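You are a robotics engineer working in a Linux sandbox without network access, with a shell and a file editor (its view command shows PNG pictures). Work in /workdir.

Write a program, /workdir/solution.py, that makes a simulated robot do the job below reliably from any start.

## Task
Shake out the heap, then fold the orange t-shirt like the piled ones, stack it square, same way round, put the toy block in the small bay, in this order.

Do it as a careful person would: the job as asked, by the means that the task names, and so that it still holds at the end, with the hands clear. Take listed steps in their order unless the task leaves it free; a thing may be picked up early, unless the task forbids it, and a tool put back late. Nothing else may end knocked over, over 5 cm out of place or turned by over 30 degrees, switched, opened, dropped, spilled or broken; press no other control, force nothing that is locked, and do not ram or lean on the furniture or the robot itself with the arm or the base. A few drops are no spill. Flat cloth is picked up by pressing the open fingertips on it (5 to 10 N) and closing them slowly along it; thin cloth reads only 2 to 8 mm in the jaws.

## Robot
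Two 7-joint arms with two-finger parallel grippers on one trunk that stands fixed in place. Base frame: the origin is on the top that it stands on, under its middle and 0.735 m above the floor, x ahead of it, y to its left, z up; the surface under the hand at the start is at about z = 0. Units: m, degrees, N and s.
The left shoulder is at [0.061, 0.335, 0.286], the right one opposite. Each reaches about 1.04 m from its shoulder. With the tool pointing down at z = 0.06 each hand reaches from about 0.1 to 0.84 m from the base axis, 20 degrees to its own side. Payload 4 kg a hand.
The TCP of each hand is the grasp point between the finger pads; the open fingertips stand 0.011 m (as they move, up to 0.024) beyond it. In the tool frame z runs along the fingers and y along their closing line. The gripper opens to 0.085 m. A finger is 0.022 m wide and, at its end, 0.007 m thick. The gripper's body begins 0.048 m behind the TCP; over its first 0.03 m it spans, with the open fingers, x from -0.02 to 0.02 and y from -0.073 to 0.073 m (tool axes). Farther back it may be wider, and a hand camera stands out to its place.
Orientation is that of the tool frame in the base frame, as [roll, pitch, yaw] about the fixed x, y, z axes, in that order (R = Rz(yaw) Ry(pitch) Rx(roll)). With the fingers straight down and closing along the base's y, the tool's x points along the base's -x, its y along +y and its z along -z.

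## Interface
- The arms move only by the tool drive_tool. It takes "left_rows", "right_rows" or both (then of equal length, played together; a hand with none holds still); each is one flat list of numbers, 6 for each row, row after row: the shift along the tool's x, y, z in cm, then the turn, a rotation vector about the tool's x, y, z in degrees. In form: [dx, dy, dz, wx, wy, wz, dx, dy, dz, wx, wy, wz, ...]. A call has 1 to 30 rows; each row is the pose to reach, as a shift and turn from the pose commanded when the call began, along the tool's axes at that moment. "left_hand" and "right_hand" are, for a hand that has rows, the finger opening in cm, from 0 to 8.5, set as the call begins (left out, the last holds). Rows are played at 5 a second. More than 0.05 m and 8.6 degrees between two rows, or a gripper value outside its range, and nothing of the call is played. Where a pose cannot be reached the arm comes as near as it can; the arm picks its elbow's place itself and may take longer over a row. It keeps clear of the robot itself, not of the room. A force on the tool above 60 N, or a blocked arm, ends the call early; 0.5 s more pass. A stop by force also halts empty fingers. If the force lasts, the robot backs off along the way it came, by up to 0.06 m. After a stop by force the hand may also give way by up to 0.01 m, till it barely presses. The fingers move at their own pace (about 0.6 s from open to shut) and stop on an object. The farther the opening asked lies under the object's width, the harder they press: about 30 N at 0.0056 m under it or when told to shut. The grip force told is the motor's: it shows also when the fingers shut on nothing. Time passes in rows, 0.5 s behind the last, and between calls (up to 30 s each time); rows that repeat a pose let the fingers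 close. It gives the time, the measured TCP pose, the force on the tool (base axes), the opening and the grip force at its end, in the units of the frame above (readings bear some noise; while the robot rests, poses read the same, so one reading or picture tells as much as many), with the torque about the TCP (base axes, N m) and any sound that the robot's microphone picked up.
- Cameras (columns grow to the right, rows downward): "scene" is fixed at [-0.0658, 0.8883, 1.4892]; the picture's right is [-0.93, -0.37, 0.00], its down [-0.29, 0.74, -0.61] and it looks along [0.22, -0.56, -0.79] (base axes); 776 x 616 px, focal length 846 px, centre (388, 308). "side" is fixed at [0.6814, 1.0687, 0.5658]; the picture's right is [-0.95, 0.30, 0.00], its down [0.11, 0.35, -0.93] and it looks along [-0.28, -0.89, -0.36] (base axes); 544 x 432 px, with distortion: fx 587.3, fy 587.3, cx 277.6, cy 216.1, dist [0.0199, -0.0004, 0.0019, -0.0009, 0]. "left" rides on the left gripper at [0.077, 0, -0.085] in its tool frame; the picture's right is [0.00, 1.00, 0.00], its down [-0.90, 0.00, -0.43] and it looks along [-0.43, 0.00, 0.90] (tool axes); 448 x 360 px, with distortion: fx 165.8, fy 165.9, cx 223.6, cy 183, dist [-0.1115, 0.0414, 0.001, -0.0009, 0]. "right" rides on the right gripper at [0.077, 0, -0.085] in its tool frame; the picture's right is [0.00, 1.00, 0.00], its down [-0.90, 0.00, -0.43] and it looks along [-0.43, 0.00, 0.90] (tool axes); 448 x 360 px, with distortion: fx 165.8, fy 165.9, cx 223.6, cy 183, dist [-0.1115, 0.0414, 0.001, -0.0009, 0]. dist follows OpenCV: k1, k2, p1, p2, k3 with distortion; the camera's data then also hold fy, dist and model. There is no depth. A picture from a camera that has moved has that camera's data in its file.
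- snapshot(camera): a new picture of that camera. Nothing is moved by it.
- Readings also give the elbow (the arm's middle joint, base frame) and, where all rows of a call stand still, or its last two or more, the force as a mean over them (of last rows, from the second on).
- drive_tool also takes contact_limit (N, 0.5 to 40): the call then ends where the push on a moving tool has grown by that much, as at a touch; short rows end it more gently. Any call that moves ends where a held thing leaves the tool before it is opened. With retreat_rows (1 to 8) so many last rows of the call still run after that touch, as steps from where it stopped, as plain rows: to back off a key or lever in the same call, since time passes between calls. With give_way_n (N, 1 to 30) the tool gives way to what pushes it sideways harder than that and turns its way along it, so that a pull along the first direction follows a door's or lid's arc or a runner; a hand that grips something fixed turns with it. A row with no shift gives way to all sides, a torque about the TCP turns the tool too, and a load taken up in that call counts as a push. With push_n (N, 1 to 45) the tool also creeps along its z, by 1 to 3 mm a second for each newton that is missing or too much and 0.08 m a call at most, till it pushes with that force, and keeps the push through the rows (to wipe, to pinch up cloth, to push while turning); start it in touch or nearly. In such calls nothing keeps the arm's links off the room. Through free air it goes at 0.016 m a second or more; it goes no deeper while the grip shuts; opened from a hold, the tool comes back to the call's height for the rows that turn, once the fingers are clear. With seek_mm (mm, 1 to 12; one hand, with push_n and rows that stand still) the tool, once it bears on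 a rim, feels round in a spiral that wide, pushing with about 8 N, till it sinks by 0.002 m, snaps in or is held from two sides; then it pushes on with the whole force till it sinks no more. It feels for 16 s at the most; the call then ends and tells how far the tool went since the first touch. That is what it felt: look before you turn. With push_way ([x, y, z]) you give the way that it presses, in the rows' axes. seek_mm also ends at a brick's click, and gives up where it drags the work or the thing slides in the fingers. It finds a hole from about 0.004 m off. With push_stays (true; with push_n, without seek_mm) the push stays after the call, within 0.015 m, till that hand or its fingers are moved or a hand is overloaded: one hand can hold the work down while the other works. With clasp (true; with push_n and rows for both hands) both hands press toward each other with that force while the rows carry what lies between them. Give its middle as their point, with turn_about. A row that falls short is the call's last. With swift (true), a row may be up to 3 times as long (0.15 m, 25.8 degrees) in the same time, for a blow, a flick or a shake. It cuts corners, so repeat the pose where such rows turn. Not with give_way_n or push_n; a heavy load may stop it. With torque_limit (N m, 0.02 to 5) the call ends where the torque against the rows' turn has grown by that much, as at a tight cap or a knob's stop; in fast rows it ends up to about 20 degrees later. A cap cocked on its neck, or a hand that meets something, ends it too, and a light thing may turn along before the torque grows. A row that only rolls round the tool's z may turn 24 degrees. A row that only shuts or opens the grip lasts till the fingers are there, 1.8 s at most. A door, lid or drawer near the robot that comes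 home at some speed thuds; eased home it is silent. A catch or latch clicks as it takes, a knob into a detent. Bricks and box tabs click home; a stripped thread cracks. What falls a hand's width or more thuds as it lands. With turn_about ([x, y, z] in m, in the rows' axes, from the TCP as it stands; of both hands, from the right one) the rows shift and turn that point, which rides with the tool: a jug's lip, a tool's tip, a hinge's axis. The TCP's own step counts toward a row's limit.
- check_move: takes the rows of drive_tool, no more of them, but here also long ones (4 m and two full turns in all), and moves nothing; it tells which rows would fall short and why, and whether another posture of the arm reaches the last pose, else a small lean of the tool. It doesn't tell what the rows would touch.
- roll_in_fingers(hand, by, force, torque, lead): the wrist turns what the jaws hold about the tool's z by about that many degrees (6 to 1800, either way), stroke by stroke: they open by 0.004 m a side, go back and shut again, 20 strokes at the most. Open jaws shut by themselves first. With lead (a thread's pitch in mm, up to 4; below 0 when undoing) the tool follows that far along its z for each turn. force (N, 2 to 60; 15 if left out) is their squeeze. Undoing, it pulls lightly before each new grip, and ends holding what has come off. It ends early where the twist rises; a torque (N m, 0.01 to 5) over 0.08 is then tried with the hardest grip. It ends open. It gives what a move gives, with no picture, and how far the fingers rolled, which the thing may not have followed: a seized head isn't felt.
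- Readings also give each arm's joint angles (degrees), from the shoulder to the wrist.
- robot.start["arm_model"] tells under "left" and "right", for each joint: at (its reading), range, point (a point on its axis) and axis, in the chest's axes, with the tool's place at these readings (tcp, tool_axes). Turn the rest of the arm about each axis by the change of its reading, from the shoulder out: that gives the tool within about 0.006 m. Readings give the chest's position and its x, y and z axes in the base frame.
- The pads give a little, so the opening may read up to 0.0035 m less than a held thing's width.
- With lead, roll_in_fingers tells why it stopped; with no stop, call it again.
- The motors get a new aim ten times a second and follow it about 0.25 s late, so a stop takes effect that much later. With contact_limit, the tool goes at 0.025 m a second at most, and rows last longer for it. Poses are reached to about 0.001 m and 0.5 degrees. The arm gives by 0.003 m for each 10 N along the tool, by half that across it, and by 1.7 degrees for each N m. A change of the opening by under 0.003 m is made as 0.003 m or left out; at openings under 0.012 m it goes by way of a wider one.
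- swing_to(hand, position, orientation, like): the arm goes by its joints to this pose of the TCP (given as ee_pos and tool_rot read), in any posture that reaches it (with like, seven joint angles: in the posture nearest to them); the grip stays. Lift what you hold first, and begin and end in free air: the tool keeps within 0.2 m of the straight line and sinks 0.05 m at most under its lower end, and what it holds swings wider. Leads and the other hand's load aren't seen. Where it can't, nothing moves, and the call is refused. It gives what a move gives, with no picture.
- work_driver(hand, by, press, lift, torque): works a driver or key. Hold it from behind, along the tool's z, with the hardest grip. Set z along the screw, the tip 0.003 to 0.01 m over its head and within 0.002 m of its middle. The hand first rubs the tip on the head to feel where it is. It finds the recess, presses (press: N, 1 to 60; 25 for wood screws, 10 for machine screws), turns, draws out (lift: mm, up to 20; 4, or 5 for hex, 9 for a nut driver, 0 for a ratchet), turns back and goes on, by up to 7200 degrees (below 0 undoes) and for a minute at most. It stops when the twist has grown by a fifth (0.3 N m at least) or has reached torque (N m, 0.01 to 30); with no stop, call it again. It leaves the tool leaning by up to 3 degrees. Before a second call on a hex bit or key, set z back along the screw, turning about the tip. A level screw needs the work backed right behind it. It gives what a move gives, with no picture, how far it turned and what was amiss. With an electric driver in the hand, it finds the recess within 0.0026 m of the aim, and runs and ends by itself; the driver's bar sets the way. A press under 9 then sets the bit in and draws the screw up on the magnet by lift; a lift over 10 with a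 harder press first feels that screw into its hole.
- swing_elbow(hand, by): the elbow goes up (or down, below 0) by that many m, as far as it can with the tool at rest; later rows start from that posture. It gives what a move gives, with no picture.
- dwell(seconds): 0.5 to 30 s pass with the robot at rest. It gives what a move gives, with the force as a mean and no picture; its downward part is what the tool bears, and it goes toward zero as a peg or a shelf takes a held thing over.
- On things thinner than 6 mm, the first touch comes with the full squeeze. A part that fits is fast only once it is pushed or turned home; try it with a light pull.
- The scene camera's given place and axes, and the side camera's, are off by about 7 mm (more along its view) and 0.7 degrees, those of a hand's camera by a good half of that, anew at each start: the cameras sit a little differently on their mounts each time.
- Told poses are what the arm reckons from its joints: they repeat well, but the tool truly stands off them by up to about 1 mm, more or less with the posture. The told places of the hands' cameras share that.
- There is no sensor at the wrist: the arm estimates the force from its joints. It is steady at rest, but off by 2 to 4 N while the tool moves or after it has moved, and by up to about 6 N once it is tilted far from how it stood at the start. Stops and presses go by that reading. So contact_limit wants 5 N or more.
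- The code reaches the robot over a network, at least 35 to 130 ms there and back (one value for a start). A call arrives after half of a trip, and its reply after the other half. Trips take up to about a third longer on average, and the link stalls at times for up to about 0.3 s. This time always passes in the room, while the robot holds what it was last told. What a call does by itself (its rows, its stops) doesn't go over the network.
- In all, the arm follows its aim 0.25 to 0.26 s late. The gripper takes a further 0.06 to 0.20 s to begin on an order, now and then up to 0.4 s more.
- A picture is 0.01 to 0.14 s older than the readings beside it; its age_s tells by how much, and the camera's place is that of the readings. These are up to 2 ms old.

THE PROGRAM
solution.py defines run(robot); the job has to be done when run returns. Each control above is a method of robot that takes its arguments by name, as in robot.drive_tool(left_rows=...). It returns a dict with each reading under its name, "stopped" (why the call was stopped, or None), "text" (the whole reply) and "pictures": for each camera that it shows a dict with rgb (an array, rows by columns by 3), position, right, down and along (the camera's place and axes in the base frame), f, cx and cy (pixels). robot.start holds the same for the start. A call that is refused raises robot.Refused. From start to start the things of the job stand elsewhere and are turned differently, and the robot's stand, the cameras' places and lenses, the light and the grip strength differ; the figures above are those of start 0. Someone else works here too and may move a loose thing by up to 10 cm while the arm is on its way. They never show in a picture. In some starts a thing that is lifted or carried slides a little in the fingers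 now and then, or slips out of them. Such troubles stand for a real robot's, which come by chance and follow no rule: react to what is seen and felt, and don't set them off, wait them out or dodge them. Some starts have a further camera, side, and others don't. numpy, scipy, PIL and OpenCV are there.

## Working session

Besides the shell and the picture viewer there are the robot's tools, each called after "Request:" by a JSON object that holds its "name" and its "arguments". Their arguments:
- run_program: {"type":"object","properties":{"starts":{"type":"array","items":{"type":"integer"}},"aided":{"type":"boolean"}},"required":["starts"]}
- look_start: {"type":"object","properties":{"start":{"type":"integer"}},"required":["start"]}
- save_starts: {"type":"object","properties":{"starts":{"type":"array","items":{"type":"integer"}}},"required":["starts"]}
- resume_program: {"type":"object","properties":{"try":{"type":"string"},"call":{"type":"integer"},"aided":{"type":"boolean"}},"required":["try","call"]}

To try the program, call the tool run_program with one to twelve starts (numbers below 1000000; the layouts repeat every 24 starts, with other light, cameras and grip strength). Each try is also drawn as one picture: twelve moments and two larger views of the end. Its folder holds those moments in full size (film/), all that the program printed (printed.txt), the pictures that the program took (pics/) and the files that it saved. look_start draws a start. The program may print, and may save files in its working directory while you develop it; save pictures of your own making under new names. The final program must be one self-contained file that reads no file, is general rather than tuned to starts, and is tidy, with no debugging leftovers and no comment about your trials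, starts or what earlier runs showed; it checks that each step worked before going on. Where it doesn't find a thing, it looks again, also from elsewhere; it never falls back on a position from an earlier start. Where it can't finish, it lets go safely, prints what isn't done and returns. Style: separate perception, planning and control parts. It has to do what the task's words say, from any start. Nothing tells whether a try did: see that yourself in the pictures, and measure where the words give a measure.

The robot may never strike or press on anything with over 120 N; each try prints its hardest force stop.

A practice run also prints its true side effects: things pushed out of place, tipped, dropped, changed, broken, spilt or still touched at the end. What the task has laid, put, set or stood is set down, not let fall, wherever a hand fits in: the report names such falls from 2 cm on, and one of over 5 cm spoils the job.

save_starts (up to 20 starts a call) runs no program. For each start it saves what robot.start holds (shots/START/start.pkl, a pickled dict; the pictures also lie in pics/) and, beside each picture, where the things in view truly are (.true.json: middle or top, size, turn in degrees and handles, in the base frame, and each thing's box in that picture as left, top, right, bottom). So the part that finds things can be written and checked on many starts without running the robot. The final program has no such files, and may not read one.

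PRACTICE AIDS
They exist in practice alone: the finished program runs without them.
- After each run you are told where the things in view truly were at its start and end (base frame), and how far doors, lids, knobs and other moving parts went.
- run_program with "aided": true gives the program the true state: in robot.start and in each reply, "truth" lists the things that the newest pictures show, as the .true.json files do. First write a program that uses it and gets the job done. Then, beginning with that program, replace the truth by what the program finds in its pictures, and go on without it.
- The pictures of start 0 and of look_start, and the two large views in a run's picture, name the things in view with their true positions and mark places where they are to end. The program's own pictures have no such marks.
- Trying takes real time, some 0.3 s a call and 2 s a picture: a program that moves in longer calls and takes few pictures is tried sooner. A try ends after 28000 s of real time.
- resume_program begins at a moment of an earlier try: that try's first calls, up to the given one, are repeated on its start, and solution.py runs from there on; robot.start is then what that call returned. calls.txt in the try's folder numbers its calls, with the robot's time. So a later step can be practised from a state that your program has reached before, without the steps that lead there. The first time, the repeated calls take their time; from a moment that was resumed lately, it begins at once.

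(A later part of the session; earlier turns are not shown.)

View /workdir/out/b.png

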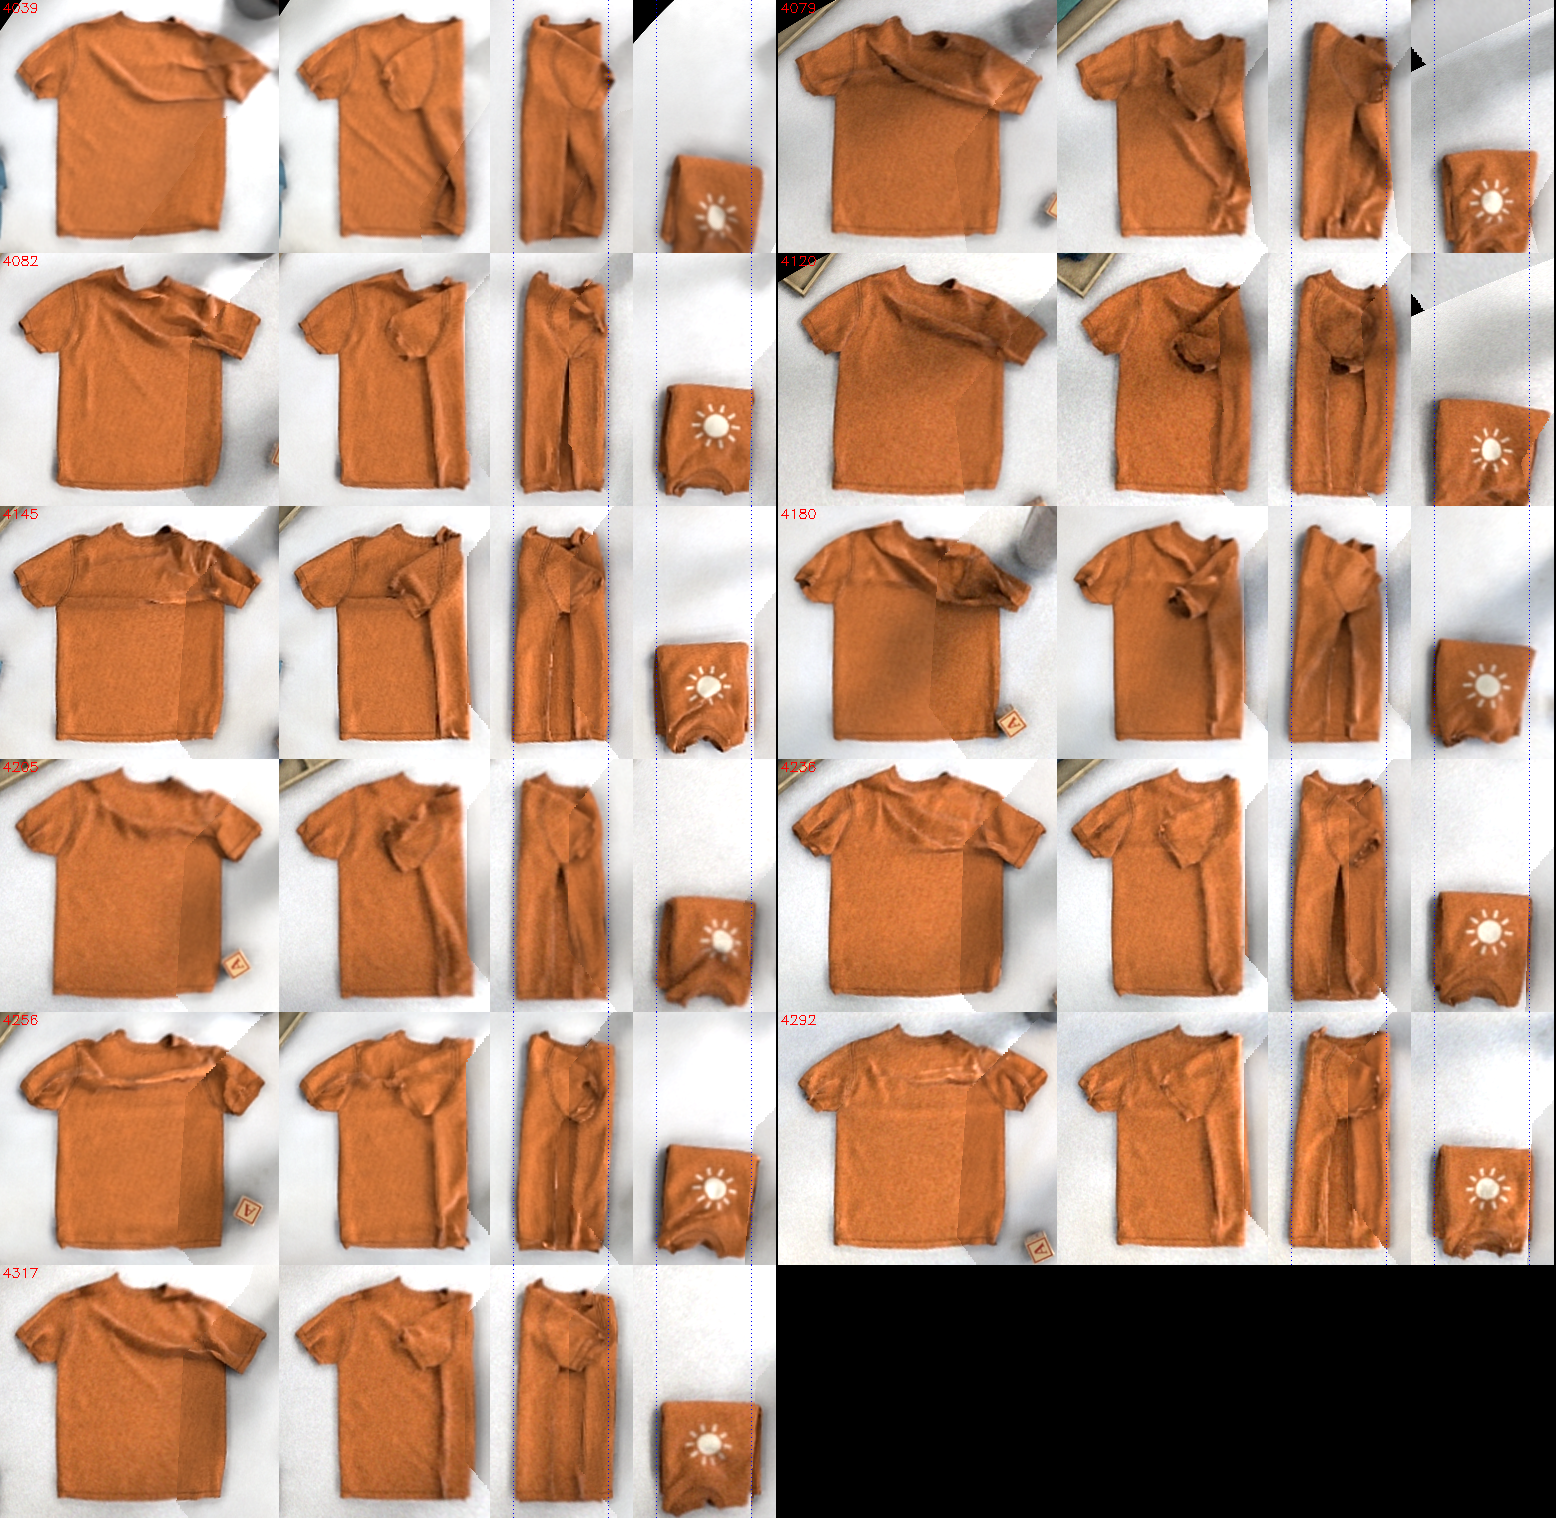

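View /workdir/out/a.png

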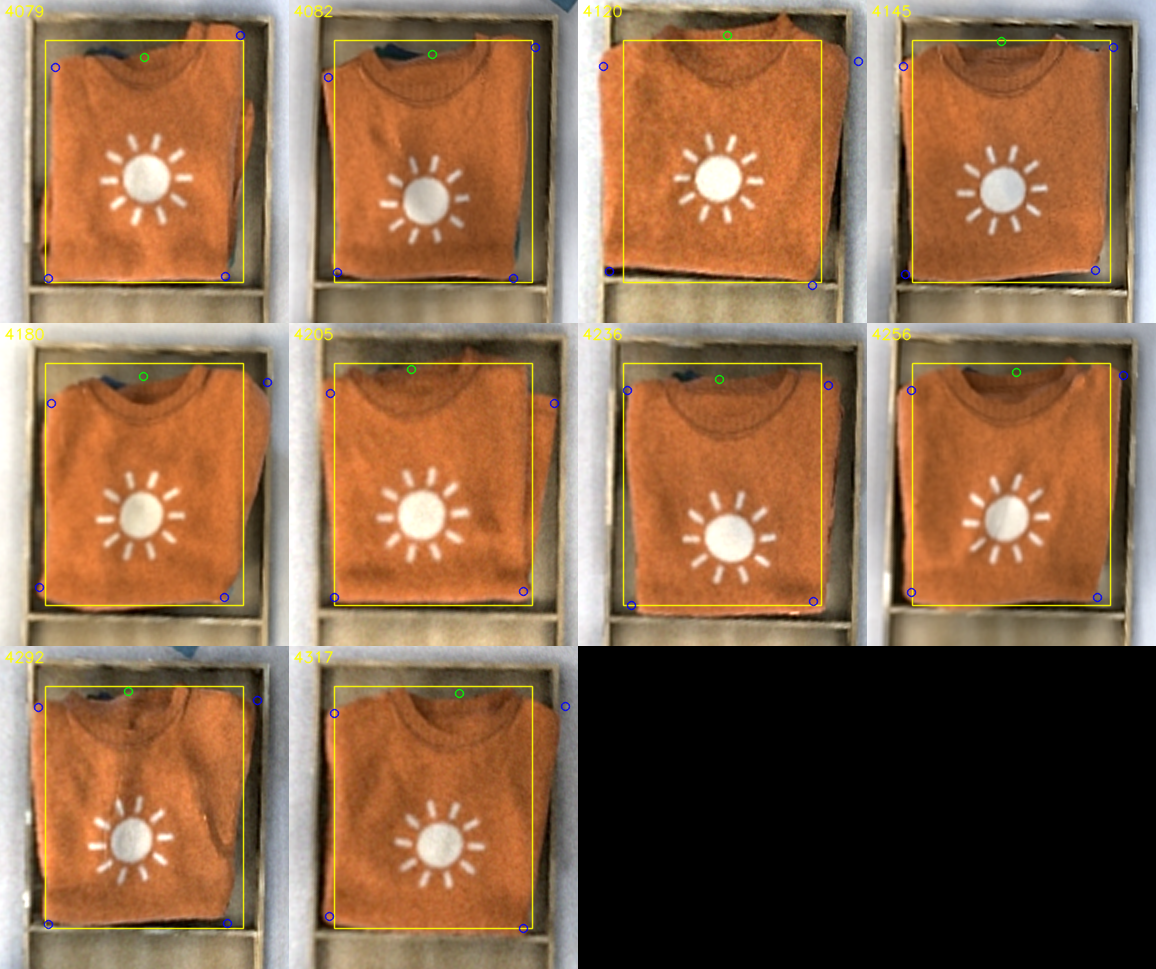

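```bash
cd /workdir && sed -n 1,116p runs/028_start4155/log.txt | cut -c1-330
```

```text
  truth [0.709, 0.169, 0.032] [[0.632, 0.151, 0.001], [0.702, 0.171, 0.001], [0.774, 0.08, 0.001], [0.643, 0.235, 0.001]] [0.796, 0.16, 0.005] 0.2 0.111 [[0.623, 0.255, 0.003], [0.602, 0.202, 0.004], [0.776, 0.06, 0.008], [0.815, 0.142, 0.002]]
tune {'heap': {'left': (-0.012, -0.002, 0, -15, 125), 'right': (0.007, -0.022, -114, 20, -90)}, 'flap': (0.006, 0, 0.016, 0.028), 'drawn': 0.045, 'creases': {1: (0.088, 0.084), -1: (0.087, 0.083)}, 'side_slack': 0.016, 'side_stroke': ((0, 0), (0.002, 0), (0.015, 0.014), (0.02, 0.05)), 'half_over': 0.006, 'carry_land': 0.01, 'car
   #1 swing_to 0 {'hand': 'left', 'position': [0.4275, 0.3356, 0.3626], 'like': [-0.09379928239008731, 7.3397166470677675, 0.0, 88.36684569539328, -7.056855699497178e-15, 84.29343765753896, -172.0], 'orientation': [-180.0, 0.0, -180.0]} t 16.3 real 17 None
      l [0.4277, 0.3352, 0.3624] [-1.0, -1.6, 0.9] w 0.0852 0.1 [  20    7   24   89   -3   84 -175]
      r [0.3694, -0.0726, 0.3328] [-0.1, 0.0, -0.1] w 0.0852 0.1 [ 30  13 -13  87   3  80 137]
sv strain 0 choices 4 clear 4
     l -141:0,-1 -103:0,-2 -64:0,-3 -26:0,-5 11:0,-6 50:0,-7 88:0,-8
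     r 141:0,1 102:0,2 63:0,3 24:0,5 -13:0,6 -52:0,7 -91:10,8
     elbows_up True 
   #2 drive_tool 9 {'left_hand': 2.0, 'right_hand': 2.0} t 19.4 real 5 None
      l [0.4589, 0.3287, 0.3603] [-0.8, -0.4, -0.3] w 0.02 0.1 [  46   53  120   85  -52  117 -175]
      r [0.4152, -0.0442, 0.3376] [-1.1, -1.0, -0.6] w 0.0196 0.1 [36 19 -3 77  0 82 83]
      ! ['left hand out of reach, approached as far as the arm can: row 9 (row 9: joint 6, 7 at its end (1 is at the shoulder); short by 0.004 m and 4.0 degrees)']
      off [0. 0. 0.] [0. 0. 0.]
   #3 swing_elbow 0 {'hand': 'left', 'by': 0.2} t 20.3 real 1 None
      l [0.4588, 0.3287, 0.3604] [-1.1, -0.5, -0.2] w 0.02 0.0 [  46   53  119   85  -52  117 -175]
      r [0.4152, -0.0444, 0.3379] [-1.1, -1.0, -0.6] w 0.0196 0.0 [36 19 -3 77  0 82 83]
      ! ['left hand out of reach, approached as far as the arm can: row 1']
   #4 drive_tool 9 {'left_hand': 2.0, 'right_hand': 2.0} t 21.1 real 2 None
      l [0.4588, 0.3286, 0.3604] [-1.0, -0.4, -0.1] w 0.02 0.0 [  46   53  120   85  -52  117 -175]
      r [0.4182, -0.0423, 0.3379] [-0.5, 0.6, -1.1] w 0.0196 0.1 [36 20 -2 77 -1 82 81]
      ! ['left hand out of reach, approached as far as the arm can: row 1 (row 1: joint 6, 7 at its end (1 is at the shoulder); short by 0.004 m and 5.0 degrees)']
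      off [0. 0. 0.] [0. 0. 0.] BALK 1 9
   #5 swing_elbow 0 {'hand': 'left', 'by': 0.2} t 22.0 real 1 None
      l [0.4588, 0.3286, 0.3604] [-0.9, -0.3, 0.0] w 0.02 0.1 [  46   53  119   85  -52  117 -175]
      r [0.418, -0.0421, 0.3384] [-0.6, 0.5, -1.2] w 0.0196 0.0 [36 20 -2 77 -1 82 81]
      ! ['left hand out of reach, approached as far as the arm can: row 1']
   #6 drive_tool 9 {'left_hand': 2.0, 'right_hand': 2.0} t 22.7 real 2 None
      l [0.4586, 0.3299, 0.3593] [-1.9, -1.4, 1.1] w 0.02 0.1 [  46   53  120   85  -52  117 -176]
      r [0.419, -0.0419, 0.3381] [-0.3, 1.1, -1.9] w 0.0196 0.1 [36 20 -2 77 -1 82 79]
      ! ['left hand out of reach, approached as far as the arm can: row 1 (row 1: joint 6, 7 at its end (1 is at the shoulder); short by 0.004 m and 5.0 degrees)']
      off [0. 0. 0.] [0. 0. 0.] BALK 1 9
   #7 swing_elbow 0 {'hand': 'left', 'by': 0.2} t 23.6 real 1 None
      l [0.4586, 0.3298, 0.3593] [-1.6, -1.4, 1.3] w 0.02 0.1 [  46   53  120   85  -52  117 -176]
      r [0.419, -0.042, 0.3381] [-0.3, 1.2, -1.9] w 0.0196 0.1 [36 20 -2 77 -1 82 79]
      ! ['left hand out of reach, approached as far as the arm can: row 1']
   #8 drive_tool 9 {'left_hand': 2.0, 'right_hand': 2.0} t 24.3 real 1 None
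      l [0.4586, 0.3298, 0.3593] [-2.0, -1.4, 1.3] w 0.02 0.1 [  46   53  120   85  -52  117 -176]
      r [0.4199, -0.0407, 0.3383] [-0.3, 1.1, -1.9] w 0.0196 0.0 [36 20 -2 76 -1 82 78]
      ! ['left hand out of reach, approached as far as the arm can: row 1 (row 1: joint 6, 7 at its end (1 is at the shoulder); short by 0.005 m and 5.0 degrees)']
      off [0. 0. 0.] [0. 0. 0.] BALK 1 9
   #9 swing_elbow 0 {'hand': 'left', 'by': 0.2} t 25.2 real 1 None
      l [0.4586, 0.3299, 0.3593] [-1.6, -1.7, 1.4] w 0.02 0.1 [  46   53  120   85  -52  117 -176]
      r [0.4199, -0.0407, 0.3381] [-0.2, 1.1, -2.0] w 0.0196 0.0 [36 20 -2 76 -1 82 78]
      ! ['left hand out of reach, approached as far as the arm can: row 1']
   #10 drive_tool 9 {'left_hand': 2.0, 'right_hand': 2.0} t 25.9 real 1 None
      l [0.4586, 0.3299, 0.3593] [-1.8, -1.5, 1.5] w 0.02 0.2 [  46   53  120   85  -52  117 -176]
      r [0.4209, -0.0413, 0.3384] [-0.3, 1.1, -2.0] w 0.0196 0.1 [36 20 -2 76 -1 82 78]
      ! ['left hand out of reach, approached as far as the arm can: row 1 (row 1: joint 6, 7 at its end (1 is at the shoulder); short by 0.005 m and 5.0 degrees)']
      off [0. 0. 0.] [0. 0. 0.] BALK 1 9
   #11 swing_elbow 0 {'hand': 'left', 'by': 0.2} t 26.8 real 1 None
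      l [0.4586, 0.3299, 0.3593] [-1.9, -1.4, 1.4] w 0.02 0.0 [  46   53  120   85  -52  117 -176]
      r [0.4208, -0.0412, 0.3382] [-0.3, 1.0, -2.0] w 0.0196 0.1 [36 20 -2 76 -1 82 78]
      ! ['left hand out of reach, approached as far as the arm can: row 1']
   #12 drive_tool 9 {'left_hand': 2.0, 'right_hand': 2.0} t 27.6 real 1 None
      l [0.4576, 0.3303, 0.3582] [-0.6, -2.6, 1.1] w 0.02 0.0 [  46   53  120   86  -52  117 -176]
      r [0.42, -0.0408, 0.3382] [0.2, 0.7, -1.5] w 0.0196 0.1 [36 20 -2 76 -1 83 78]
      ! ['left hand out of reach, approached as far as the arm can: row 1 (row 1: joint 6, 7 at its end (1 is at the shoulder); short by 0.005 m and 5.0 degrees)']
      off [0. 0. 0.] [0. 0. 0.] BALK 1 9
   #13 swing_elbow 0 {'hand': 'left', 'by': 0.2} t 28.4 real 2 None
      l [0.4577, 0.3303, 0.3582] [-0.8, -2.8, 1.3] w 0.02 0.0 [  46   53  120   86  -52  117 -176]
      r [0.42, -0.0408, 0.338] [0.2, 0.7, -1.5] w 0.0196 0.0 [36 20 -2 76 -1 83 78]
      ! ['left hand out of reach, approached as far as the arm can: row 1']
   #14 drive_tool 9 {'left_hand': 2.0, 'right_hand': 2.0} t 29.2 real 1 None
      l [0.4577, 0.3303, 0.3582] [-0.6, -2.6, 1.2] w 0.02 0.1 [  46   53  120   86  -52  117 -176]
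      r [0.42, -0.0408, 0.3381] [0.2, 0.6, -1.5] w 0.0196 0.0 [36 20 -2 76 -1 83 78]
      ! ['left hand out of reach, approached as far as the arm can: row 1 (row 1: joint 6, 7 at its end (1 is at the shoulder); short by 0.005 m and 5.0 degrees)']
      off [0. 0. 0.] [0. 0. 0.] BALK 1 9
   #15 swing_elbow 0 {'hand': 'left', 'by': 0.2} t 30.1 real 1 None
      l [0.4577, 0.3303, 0.3582] [-0.7, -2.5, 1.1] w 0.02 0.1 [  46   53  120   86  -52  117 -176]
      r [0.42, -0.0408, 0.3381] [0.2, 0.6, -1.5] w 0.0196 0.0 [36 20 -2 76 -1 83 78]
      ! ['left hand out of reach, approached as far as the arm can: row 1']
   #16 drive_tool 9 {'left_hand': 2.0, 'right_hand': 2.0} t 30.8 real 1 None
      l [0.458, 0.3313, 0.3571] [-0.2, -1.7, -0.7] w 0.02 0.2 [  46   53  120   86  -52  117 -176]
      r [0.4207, -0.0414, 0.338] [-1.0, 0.8, -1.0] w 0.0196 0.1 [36 20 -2 76 -1 82 78]
      ! ['left hand out of reach, approached as far as the arm can: row 1 (row 1: joint 6, 7 at its end (1 is at the shoulder); short by 0.005 m and 5.0 degrees)']
      off [0. 0. 0.] [0. 0. 0.] BALK 1 9
   #17 swing_elbow 0 {'hand': 'left', 'by': 0.2} t 31.7 real 1 None
      l [0.458, 0.3312, 0.3572] [-0.2, -1.8, -0.4] w 0.02 0.0 [  46   53  120   86  -52  117 -176]
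      r [0.4208, -0.0414, 0.3381] [-1.1, 0.7, -1.1] w 0.0196 0.2 [36 20 -2 76 -1 82 78]
      ! ['left hand out of reach, approached as far as the arm can: row 1']
   #18 drive_tool 9 {'left_hand': 2.0, 'right_hand': 2.0} t 32.5 real 1 None
      l [0.458, 0.3312, 0.3572] [-0.2, -1.8, -0.5] w 0.02 0.0 [  46   53  120   86  -52  117 -176]
      r [0.4208, -0.0414, 0.338] [-1.1, 1.0, -1.0] w 0.0196 0.0 [36 20 -2 76 -1 82 77]
      ! ['left hand out of reach, approached as far as the arm can: row 1 (row 1: joint 6, 7 at its end (1 is at the shoulder); short by 0.005 m and 4.0 degrees)']
      off [0. 0. 0.] [0. 0. 0.] BALK 1 9
   #19 swing_elbow 0 {'hand': 'left', 'by': 0.2} t 33.3 real 1 None
      l [0.458, 0.3312, 0.3572] [-0.2, -1.8, -0.6] w 0.02 0.1 [  46   53  120   86  -52  117 -176]
      r [0.4208, -0.0414, 0.3381] [-1.1, 1.1, -1.1] w 0.0196 0.0 [36 20 -2 76 -1 82 77]
      ! ['left hand out of reach, approached as far as the arm can: row 1']
   #20 drive_tool 9 {'left_hand': 2.0, 'right_hand': 2.0} t 34.1 real 1 None
      l [0.4567, 0.3316, 0.3571] [0.2, -1.5, -0.8] w 0.02 0.0 [  46   54  121   86  -52  118 -175]
      r [0.4198, -0.0407, 0.3391] [-0.8, 1.1, -1.4] w 0.0196 0.0 [36 20 -2 76 -1 82 77]
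      ! ['left hand out of reach, approached as far as the arm can: row 1 (row 1: joint 6, 7 at its end (1 is at the shoulder); short by 0.005 m and 4.0 degrees)']
      off [0. 0. 0.] [0. 0. 0.] BALK 1 9
   #21 swing_elbow 0 {'hand': 'left', 'by': 0.2} t 35.0 real 1 None
      l [0.4567, 0.3316, 0.3572] [0.4, -1.6, -0.7] w 0.02 0.1 [  46   54  121   86  -52  118 -175]
      r [0.4198, -0.0408, 0.339] [-0.8, 1.1, -1.5] w 0.0196 0.0 [36 20 -2 76 -1 82 77]
      ! ['left hand out of reach, approached as far as the arm can: row 1']
   #22 drive_tool 9 {'left_hand': 2.0, 'right_hand': 2.0} t 35.8 real 1 None
      l [0.4566, 0.3316, 0.3567] [0.4, -1.3, -0.5] w 0.02 0.0 [  46   54  121   86  -53  118 -175]
      r [0.4213, -0.0402, 0.3381] [-0.4, 0.4, -1.4] w 0.0196 0.1 [36 20 -2 76 -1 83 78]
      ! ['left hand out of reach, approached as far as the arm can: row 1 (row 1: joint 6, 7 at its end (1 is at the shoulder); short by 0.006 m and 4.0 degrees)']
      off [0. 0. 0.] [0. 0. 0.] BALK 1 9
   #23 swing_elbow 0 {'hand': 'left', 'by': 0.2} t 36.7 real 1 None
      l [0.4566, 0.3316, 0.3568] [0.0, -1.1, -0.9] w 0.02 0.0 [  46   54  121   86  -53  118 -175]
      r [0.4211, -0.0404, 0.3381] [-0.5, 0.3, -1.4] w 0.0196 0.1 [36 20 -2 76 -1 83 78]
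      ! ['left hand out of reach, approached as far as the arm can: row 1']
   #24 drive_tool 9 {'left_hand': 2.0, 'right_hand': 2.0} t 37.4 real 1 None
      l [0.4566, 0.3316, 0.3568] [0.3, -1.4, -0.8] w 0.02 0.1 [  46   54  121   86  -53  118 -175]
      r [0.4211, -0.0403, 0.3381] [-0.6, 0.3, -1.4] w 0.0196 0.1 [36 20 -2 76 -1 83 78]
      ! ['left hand out of reach, approached as far as the arm can: row 1 (row 1: joint 6, 7 at its end (1 is at the shoulder); short by 0.006 m and 4.0 degrees)']
      off [0. 0. 0.] [0. 0. 0.] BALK 1 9
SETBACK survey an arm cannot follow its path
     l -124:1,-2
     r 115:0,2
```

```bash
cd /workdir && sed -n 116,442p runs/028_start4155/log.txt | grep -v "^      off\|swing_elbow\|approached as far as the arm can: row 1" | cut -c1-210 | awk 'NR<=62'
```

```text
     r 115:0,2
     elbows_up True 
      l [0.4566, 0.3316, 0.3568] [0.4, -1.3, -0.8] w 0.02 0.0 [  46   54  121   86  -53  118 -175]
      r [0.4211, -0.0403, 0.3381] [-0.5, 0.3, -1.4] w 0.0196 0.0 [36 20 -2 76 -1 83 78]
   #26 drive_tool 1 {'left_hand': 3.5, 'right_hand': 3.5} t 39.3 real 1 None
      l [0.457, 0.3319, 0.3557] [-0.1, -2.7, 0.3] w 0.0352 0.0 [  46   54  121   87  -53  117 -175]
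      r [0.4205, -0.0413, 0.338] [0.1, 0.3, -1.4] w 0.0356 0.1 [36 20 -2 76 -1 83 78]
     l -124:1,-2
     r 115:0,2
     elbows_up True 
      l [0.457, 0.3319, 0.3558] [-0.2, -2.7, 0.6] w 0.0352 0.0 [  46   54  121   87  -53  117 -175]
      r [0.4205, -0.0413, 0.3379] [0.1, 0.2, -1.4] w 0.0356 0.1 [36 20 -2 76 -1 83 78]
   #28 drive_tool 1 {} t 40.9 real 1 None
      l [0.4562, 0.3326, 0.3574] [-0.6, -1.6, 1.0] w 0.0352 0.2 [  46   54  121   86  -52  118 -175]
      r [0.4205, -0.0414, 0.3379] [0.1, 0.2, -1.4] w 0.0356 0.1 [36 20 -2 76 -1 83 78]
   #29 swing_to 0 {'hand': 'left', 'position': [0.45659999999999995, 0.3316, 0.3568], 'like': [-0.8064463663113159, 10.785568976020052, 0.0, 85.28259794621236, -1.672283394727966, 83.1516503617061, 125.58199379
      l [0.4563, 0.3318, 0.3566] [0.8, -1.2, -0.6] w 0.0352 0.1 [ -1  11   2  85  -2  83 127]
      r [0.4205, -0.0413, 0.338] [0.1, 0.3, -1.5] w 0.0356 0.2 [36 20 -2 76 -1 83 78]
sv strain 0 choices 4 clear 4
     l -89:1,-3 -53:0,-4 -18:0,-5 17:0,-6 53:0,-7 88:0,-8
     r 81:0,3 46:0,4 12:0,5 -22:0,6 -56:0,7 -91:10,8
     elbows_up True 
   #30 drive_tool 9 {'left_hand': 2.0, 'right_hand': 2.0} t 59.4 real 4 None
      l [0.4899, 0.3234, 0.3566] [-1.0, -0.8, 0.1] w 0.02 0.1 [ 4 16  8 79 -5 85 75]
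      r [0.4609, -0.0157, 0.3427] [0.4, -1.3, -0.3] w 0.0196 0.1 [40 26  7 66 -6 86 30]
   #31 drive_tool 9 {'left_hand': 2.0, 'right_hand': 2.0} t 61.8 real 2 None
      l [0.5231, 0.3152, 0.3554] [-1.3, -2.1, 0.1] w 0.02 0.1 [  9  21  16  73 -10  88  25]
      r [0.502, 0.0099, 0.3468] [1.4, 0.5, -2.4] w 0.0196 0.1 [ 44  33  19  55 -14  91 -17]
   #32 drive_tool 9 {'left_hand': 2.0, 'right_hand': 2.0} t 64.1 real 2 None
      l [0.557, 0.3059, 0.3553] [-1.4, 1.2, 1.1] w 0.02 0.0 [ 13  26  25  65 -17  92 -25]
      r [0.5432, 0.0348, 0.3513] [-0.5, -1.0, 0.3] w 0.0196 0.0 [ 43  42  27  40 -24  98 -67]
   #33 drive_tool 9 {'left_hand': 2.0, 'right_hand': 2.0} t 66.6 real 3 None
      l [0.5901, 0.2981, 0.3546] [-0.4, -1.7, -0.6] w 0.02 0.0 [ 15  33  35  57 -26  97 -76]
      r [0.5789, 0.0601, 0.3556] [0.7, -0.1, -0.5] w 0.0196 0.0 [  50   42   38   42  -28   89 -117]
   #34 swing_to 0 {'hand': 'left', 'position': [0.5899631816672264, 0.2975441510419339, 0.35529733776035843], 'like': [-0.6058659420668444, 30.901335829021516, 0.0, 56.414893048853635, -8.005561258697409, 92.93
      l [0.5897, 0.2979, 0.3551] [1.6, -0.2, 0.6] w 0.02 0.0 [ -1  31   0  56  -8  93 -88]
      r [0.5792, 0.0599, 0.3557] [0.7, -0.3, -0.5] w 0.0196 0.0 [  50   42   38   42  -28   89 -117]
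   #35 swing_to 0 {'hand': 'right', 'position': [0.5799368556109257, 0.061056789832179346, 0.3556184714124851], 'like': [37.36449253657292, 40.67896082335719, 0.0, 39.74310806381557, 0.028154860367500662, 86.77
      l [0.5896, 0.2978, 0.3549] [1.3, 0.0, 0.6] w 0.02 0.0 [ -1  31   0  56  -8  93 -88]
      r [0.58, 0.0613, 0.3555] [0.8, 1.1, -0.8] w 0.0196 0.0 [  37   40    1   40    0   87 -128]
   #36 snap sv_left
   #37 snap sv_right
sv strain 0 choices 2 clear 2
     l 88:0,-8 88:0,-8 88:0,-8 88:0,-8
     r -91:8,6 -91:5,4 -91:3,2 -91:0,0
     elbows_up True 
   #38 drive_tool 8 {'right_hand': 2.0} t 74.1 real 3 None
      l [0.5896, 0.2978, 0.3549] [1.7, 0.0, 0.3] w 0.02 0.1 [ -1  31   0  56  -8  93 -88]
      r [0.4056, -0.1533, 0.324] [2.4, 0.4, -0.8] w 0.0196 0.1 [  28   11    2   91    0   78 -118]
   #39 snap svb_right
= survey None cal [2.104 1.73  6.811] [0.003 0.446 2.542] wall [0.88  0.046] -1.2 side -0.502 block [0.387 0.463] 82.9 0.034 x 0.040 pile [ 0.387 -0.249] 24.0 0.208 x 0.172 tray [ 0.363 -0.262] -158.2 0.358 x 0
s1 strain 0 choices 4 clear 4
     l 88:0,-8 88:0,-8 88:0,-8 88:0,-8
     r -91:0,2 -91:0,4 -91:0,6 -91:10,8
     elbows_up True 
   #40 drive_tool 8 {'left_hand': 2.0, 'right_hand': 2.0} t 87.5 real 16 None
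      l [0.5896, 0.2978, 0.3548] [1.8, -0.2, 0.3] w 0.02 0.1 [ -1  31   0  56  -8  93 -88]
      r [0.5797, 0.062, 0.3546] [1.8, 0.2, -2.5] w 0.0196 0.0 [  38   41    3   40   -2   87 -127]
   #41 snap s1_left
   #42 snap s1_right
= is_spread False [0.757 0.214] 38.3 w 0.182 len 0.132 twist -8 False True [-0.103  0.095 -0.072 -0.129] cpu 0.1
heap strain 0 choices 2 clear 2
```

```bash
cd /workdir && sed -n 362,425p runs/028_start4039/log.txt | cut -c1-420
```

```text
= is_halved True [0.418 0.231] 48.0 0.208 x 0.164 all [0.23  0.169] widths [0.16  0.166 0.166 0.165 0.159 0.135] cpu 0.1
stack strain 0 choices 2 clear 2
     l 112:34,48 112:34,48 112:34,48 112:34,48
     r -62:2,15 -56:1,10 -50:1,5 -44:0,0
     elbows_up True 
   #88 drive_tool 8 {'right_hand': 2.0} t 198.1 real 5 None
      l [0.3332, 0.2624, 0.3501] [0.7, -1.0, 2.2] w 0.0197 0.2 [ 79   8  13 120  47  91 166]
      r [0.5065, -0.243, 0.324] [-0.2, 0.1, -1.0] w 0.0197 0.0 [ 25  20  21  79  -7  82 -49]
      off [-0.2 -0.6 -0.1] [ 0.3 -0.2  0. ]
   #89 snap stack_right
stack strain 0 choices 3 clear 3
   #90 check_move 30 {} t None real 2 None
      check left hand would fall short: row 21 (row 21: joint 7 at its end (1 is at the shoulder); short by 0.022 m and 4.0 degrees; no clear posture reaches the last pose from here; it does with the tool turned 
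   #91 check_move 30 {} t None real 1 None
      check every row is in reach
     ? 13:l.az 0.010 | 14:l.az 0.012 | 24:l.az 0.013 | 25:l.az 0.014 | 26:l.az 0.014 | 27:l.az 0.014 | 28:l.az 0.015 | 29:l.az 0.013
     l 117:25,49 122:18,41 127:12,33 132:7,24 138:8,9 138:8,9 138:8,9 138:8,9 138:8,9* 138:5,6 138:10,11 138:15,17 138:27,30 138:33,37 138:40,29 138:33,7 139:33,-8 139:32,-9 139:25,-32 140:24,-33 140:24,-33 140:12,-32 140:8,-38 140:-4,-36 140:3,-12 140:4,-11 140:4,-10 140:4,-10 140:4,-10 140:-2,-18
     r -43:2,2 -43:3,4 -42:5,5 -42:-1,14 -41:1,16 -41:1,16 -41:1,16 -41:1,16 -41:1,16* -41:-2,13 -41:3,18 -41:8,23 -41:19,36 -41:19,51 -41:25,43 -41:24,28 -40:16,19 -40:9,10 -40:8,9 -39:6,8 -39:0,0 -39:2,2 -39:4,4 -39:6,7 -39:8,10 -39:9,11 -39:10,12 -39:10,12 -39:10,12 -39:10,12
     elbows_up False 
   #92 drive_tool 7 {'left_hand': 4.0, 'right_hand': 4.0} t 200.6 real 3 None
      l [0.3168, 0.2132, 0.176] [0.8, 0.1, 0.3] w 0.0405 0.1 [ 64  19  16 122  24  58 165]
      r [0.4272, 0.0097, 0.1661] [-0.2, -1.4, -0.5] w 0.0405 0.0 [ 47  29  11  97 -16  48 -70]
      off [0.1 0.2 0.5] [-0.6  1.5 -0.2]
   #93 drive_tool 7 {'left_hand': 4.0, 'right_hand': 4.0} t 202.7 real 13 None
      l [0.3064, 0.197, 0.0277] [0.4, 0.6, 3.0] w 0.0408 1.0 [ 51  33  13 139  33  10 149]
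      r [0.395, 0.1156, 0.0295] [-0.4, -1.0, -0.1] w 0.0408 0.0 [ 49  46   2  97 -26  27 -67]
      off [-0.1  0.   0.4] [-0.   0.5  0.7]
   #94 drive_tool 1 {'left_hand': 0, 'right_hand': 0} t 203.9 real 16 None
      l [0.3067, 0.1972, 0.0304] [1.6, 1.8, 8.0] w 0.0065 38.4 [ 52  32  13 139  33  10 149]
      r [0.3957, 0.1174, 0.0329] [-0.9, -1.0, 4.6] w 0.0075 38.0 [ 49  46   2  97 -26  27 -67]
      off [0.2 0.2 3.1] [0.7 2.3 4.1]
   #95 drive_tool 10 {} t 206.7 real 65 None
      l [0.3943, 0.294, 0.2529] [-0.4, -0.2, 1.5] w 0.0061 39.1 [ 38   7  -8 128  53  61 143]
      r [0.4832, 0.2123, 0.2546] [0.1, -1.4, -1.7] w 0.0071 38.5 [ 37  32 -14  93 -26  14 -65]
      off [ 0.2 -0.2  0.4] [-0.1  0.5  0.4]
   #96 drive_tool 10 {} t 209.4 real 47 None
      l [0.467, 0.1248, 0.3162] [0.4, -2.3, -1.2] w 0.0061 39.0 [ 33   5 -10 109  33  47 160]
      r [0.5569, 0.0393, 0.3131] [0.8, 0.3, -1.3] w 0.0068 38.7 [ 30  22  -3  87 -12  40 -67]
      off [ 0.7 -1.4 -0.1] [-0.3 -0.1  0.4]
   #97 drive_tool 10 {} t 211.9 real 26 None
      l [0.5659, -0.093, 0.3161] [2.9, -2.2, -2.9] w 0.0061 38.9 [  9  30 -40  87  19  30 168]
      r [0.6586, -0.1818, 0.3145] [-3.7, 3.1, 1.0] w 0.0068 38.5 [ 11  37   1  53  -8  81 -49]
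      off [ 1.  -1.5  0.1] [-1.   1.8 -0.1]
   #98 drive_tool 9 {} t 213.8 real 17 stopped in row 7 (left hand): the arm was blocked; the commanded pose is now the measured one
      l [0.5779, -0.1596, 0.2605] [2.5, 1.0, -1.7] w 0.0061 38.5 [ 15  43 -43  76  28  35 162]
      r [0.6709, -0.2451, 0.2516] [-0.9, 2.7, 0.9] w 0.0068 39.1 [  8  45   4  49  -4  85 -45]
      ! ['the left upper arm leant on something, up to 55 N', 'hardest press of base, trunk or arm so far: 49 N', 'stops so far: 1', 'stopped in row 7 (left hand): the arm was blocked; the commanded pose is now the measured one']
SETBACK stack stopped in row 7 (left hand): the arm was blocked; the commanded pose is now the measured one
     l 139:18,-33
     r -39:1,2
     elbows_up True 
   #99 swing_elbow 0 {'hand': 'left', 'by': 0.2} t 215.3 real 10 None
      l [0.5791, -0.1591, 0.2616] [3.0, -1.7, -1.2] w 0.0061 38.6 [ 20  40 -32  76  12  33 173]
      r [0.6709, -0.2452, 0.2518] [-0.4, 1.8, 1.3] w 0.0068 38.6 [  8  45   4  49  -4  85 -45]
      ! ['left hand out of reach, approached as far as the arm can: row 1', 'the left upper arm leant on something, up to 25 N', 'hardest press of base, trunk or arm so far: 49 N', 'stops so far: 1']
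   #100 drive_tool 3 {} t 216.4 real 11 None
      l [0.5782, -0.1602, 0.1296] [2.2, 2.9, -3.4] w 0.0061 38.4 [ 19  50 -34  85  36  17 154]
      r [0.6724, -0.2448, 0.1257] [-1.6, 0.4, 0.1] w 0.0068 38.7 [  8  50   3  63  -5  66 -44]
      ! ['the left upper arm leant on something, up to 33 N', 'hardest press of base, trunk or arm so far: 49 N', 'stops so far: 1']
      off [ 0.3 -0.6  3.4] [1.5 0.3 1.5]
     ? 0:l.fixed 0.022 r.fixed 0.029
     l 139:18,-33
     r -39:1,2
     elbows_up True 
```

```bash
cd /workdir && awk 'NR>=176 && NR<=410' runs/028_start4155/log.txt | grep -v "^      off \[0. 0. 0.\]\|swing_elbow\|approached as far as the arm can: row 1" | cut -c1-330 | awk 'NR<=48 || /SETBACK|^= |strain/'
```

```text
   #39 snap svb_right
= survey None cal [2.104 1.73  6.811] [0.003 0.446 2.542] wall [0.88  0.046] -1.2 side -0.502 block [0.387 0.463] 82.9 0.034 x 0.040 pile [ 0.387 -0.249] 24.0 0.208 x 0.172 tray [ 0.363 -0.262] -158.2 0.358 x 0.246 laid [0.621 0.356] 48.0 pile true [ 0.39  -0.246] 23.0 pile err [-0.004 -0.002] 1.0 bay err [ 0.001 -0.   ] cpu 11.
s1 strain 0 choices 4 clear 4
     l 88:0,-8 88:0,-8 88:0,-8 88:0,-8
     r -91:0,2 -91:0,4 -91:0,6 -91:10,8
     elbows_up True 
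   #40 drive_tool 8 {'left_hand': 2.0, 'right_hand': 2.0} t 87.5 real 16 None
      l [0.5896, 0.2978, 0.3548] [1.8, -0.2, 0.3] w 0.02 0.1 [ -1  31   0  56  -8  93 -88]
      r [0.5797, 0.062, 0.3546] [1.8, 0.2, -2.5] w 0.0196 0.0 [  38   41    3   40   -2   87 -127]
      off [-0.4  0.3 -0.5] [-0.2  0.9 -1. ]
   #41 snap s1_left
   #42 snap s1_right
= is_spread False [0.757 0.214] 38.3 w 0.182 len 0.132 twist -8 False True [-0.103  0.095 -0.072 -0.129] cpu 0.1
heap strain 0 choices 2 clear 2
     ? 24:r.flip 0.012 r.shelf 0.008
     l 54:2,-9 20:14,-6 -13:8,-10 -47:10,-11 -47:10,-11 -47:10,-11 -47:10,-11 -47:10,-11 -47:10,-11 -47:10,-11* -47:10,-11 -36:10,-5 -25:10,0 -14:9,6 -3:-1,12 -3:0,22 -3:-10,23 -3:-10,23 -3:-7,27 -3:-7,27 -3:-7,27 -3:-7,27 -3:-8,17 -3:-8,17 -3:2,16 -3:2,16 -3:2,16 -3:0,14 -3:-1,12 -3:-3,9 -3:-5,7 -3:-17,5 -3:-20,1 -3:-20,1 -3:-2
     r -63:21,12 -36:35,17 -9:38,13 18:38,13 18:28,9 18:28,9 18:28,9 18:28,9 18:28,9 18:28,9* 18:28,9 4:27,8 -9:24,7 -23:21,6 -38:23,14 -38:23,14 -38:31,7 -38:31,7 -38:48,13 -38:48,13 -38:48,13 -38:48,13 -38:54,21 -38:68,23 -38:59,43 -38:43,55 -38:43,55 -38:35,45 -38:21,27 -38:13,17 -38:11,14 -38:9,12 -38:6,8 -38:6,8 -38:6,8 -38
     elbows_up True 
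   #43 drive_tool 8 {} t 90.1 real 4 None
      l [0.6041, 0.2889, 0.2835] [0.1, -0.9, 1.2] w 0.02 0.1 [ -6  28 -10  76  -2  68 -39]
      r [0.6496, 0.0567, 0.2827] [1.2, -0.7, 0.0] w 0.0196 0.0 [ 33  35  -3  70   8  44 -89]
      off [-0.2  0.1  0. ] [-0.3  0.4  0.2]
   #44 drive_tool 8 {} t 92.4 real 4 None
      l [0.6206, 0.2825, 0.2214] [-0.9, -1.1, 1.0] w 0.02 0.0 [-13  34 -21  80   3  59   3]
      r [0.715, 0.0546, 0.2211] [-0.2, -0.1, -0.6] w 0.0196 0.0 [ 31  42  -4  74  26  26 -67]
      off [0.5 0.3 0.1] [ 0.1 -0.1  0. ]
   #45 swing_to 0 {'hand': 'left', 'position': [0.6201117786949046, 0.2822051192040081, 0.22126865666149417], 'like': [0.16108393058033102, 31.89094783783583, 0.0, 80.62558660446882, -11.111431127579522, 59.17959363263015, 12.69542491577954], 'orientation': [171.60221469167112, -9.866991317620705, -7.117561065669932]} t 94.1 rea
      l [0.6199, 0.2823, 0.2216] [0.7, -0.8, 0.7] w 0.02 0.0 [ -1  32   0  80 -11  59  13]
      r [0.7147, 0.0548, 0.2214] [-0.3, 0.0, -0.5] w 0.0196 0.1 [ 32  42  -4  74  26  26 -67]
   #46 drive_tool 8 {} t 96.4 real 4 None
      l [0.6337, 0.2763, 0.0914] [-0.7, -1.1, -0.9] w 0.02 0.0 [ -8  43 -12  88  -5  39  51]
      r [0.7777, 0.0546, 0.0923] [0.7, -1.8, -1.0] w 0.0196 0.1 [ 24  64 -17  50  31  41 -29]
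      off [0.2 0.1 0.4] [-0.1  0.   1. ]
   #47 drive_tool 4 {'left_hand': 3.8, 'right_hand': 3.8} t 97.7 real 12 None
      l [0.6309, 0.2464, 0.0246] [1.1, -1.4, 2.4] w 0.038 0.1 [ -4  49 -11  91  -4  30  49]
      r [0.781, 0.0847, 0.0275] [1.0, -1.9, 3.2] w 0.0376 0.3 [ 28  71 -15  45  32  38 -31]
      off [-0.2  0.1  0.6] [0.8 0.2 3.2]
   #48 drive_tool 1 {'left_hand': 0, 'right_hand': 0} t 103.3 real 105 None
      l [0.631, 0.2456, 0.0262] [-2.4, -1.4, 3.7] w 0.0032 10.9 [ -4  49 -11  91  -4  29  49]
      r [0.7806, 0.0864, 0.0288] [0.9, -0.7, 3.3] w 0.0028 24.5 [ 28  71 -15  45  32  38 -31]
      off [-0.1 -0.7  2.2] [0.4 1.9 4.5]
   #49 drive_tool 10 {} t 105.9 real 88 None
      l [0.4614, 0.3383, 0.1629] [0.2, -1.7, -1.1] w 0.0032 10.8 [  9  17   8 117   3  36  15]
      r [0.6871, 0.1453, 0.1629] [0.7, -0.5, -1.6] w 0.0028 24.5 [ 37  61 -12  38  22  62 -68]
      off [-0.1  0.9  0.7] [-0.2 -0.4 -0.2]
   #50 drive_tool 10 {} t 108.4 real 97 None
      l [0.2979, 0.3573, 0.4056] [0.0, -2.4, -0.6] w 0.0032 10.6 [ 26  -2   9  95  19 103 -13]
      r [0.636, 0.086, 0.4051] [1.0, -0.4, -0.8] w 0.0028 24.8 [ 39  37  -8  45  22  71 -84]
SETBACK spread an arm cannot follow its path
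s1 strain 0 choices 4 clear 4
s1 strain 0 choices 4 clear 4
= is_spread False [0.572 0.421] 17.2 w 0.162 len 0.137 twist -39 True True [-0.174  0.107  0.111 -0.248] cpu 0.2
close strain 0 choices 3 clear 3
close strain 0 choices 4 clear 4
close strain 0 choices 3 clear 0
SETBACK spread the arms have no clear way
```

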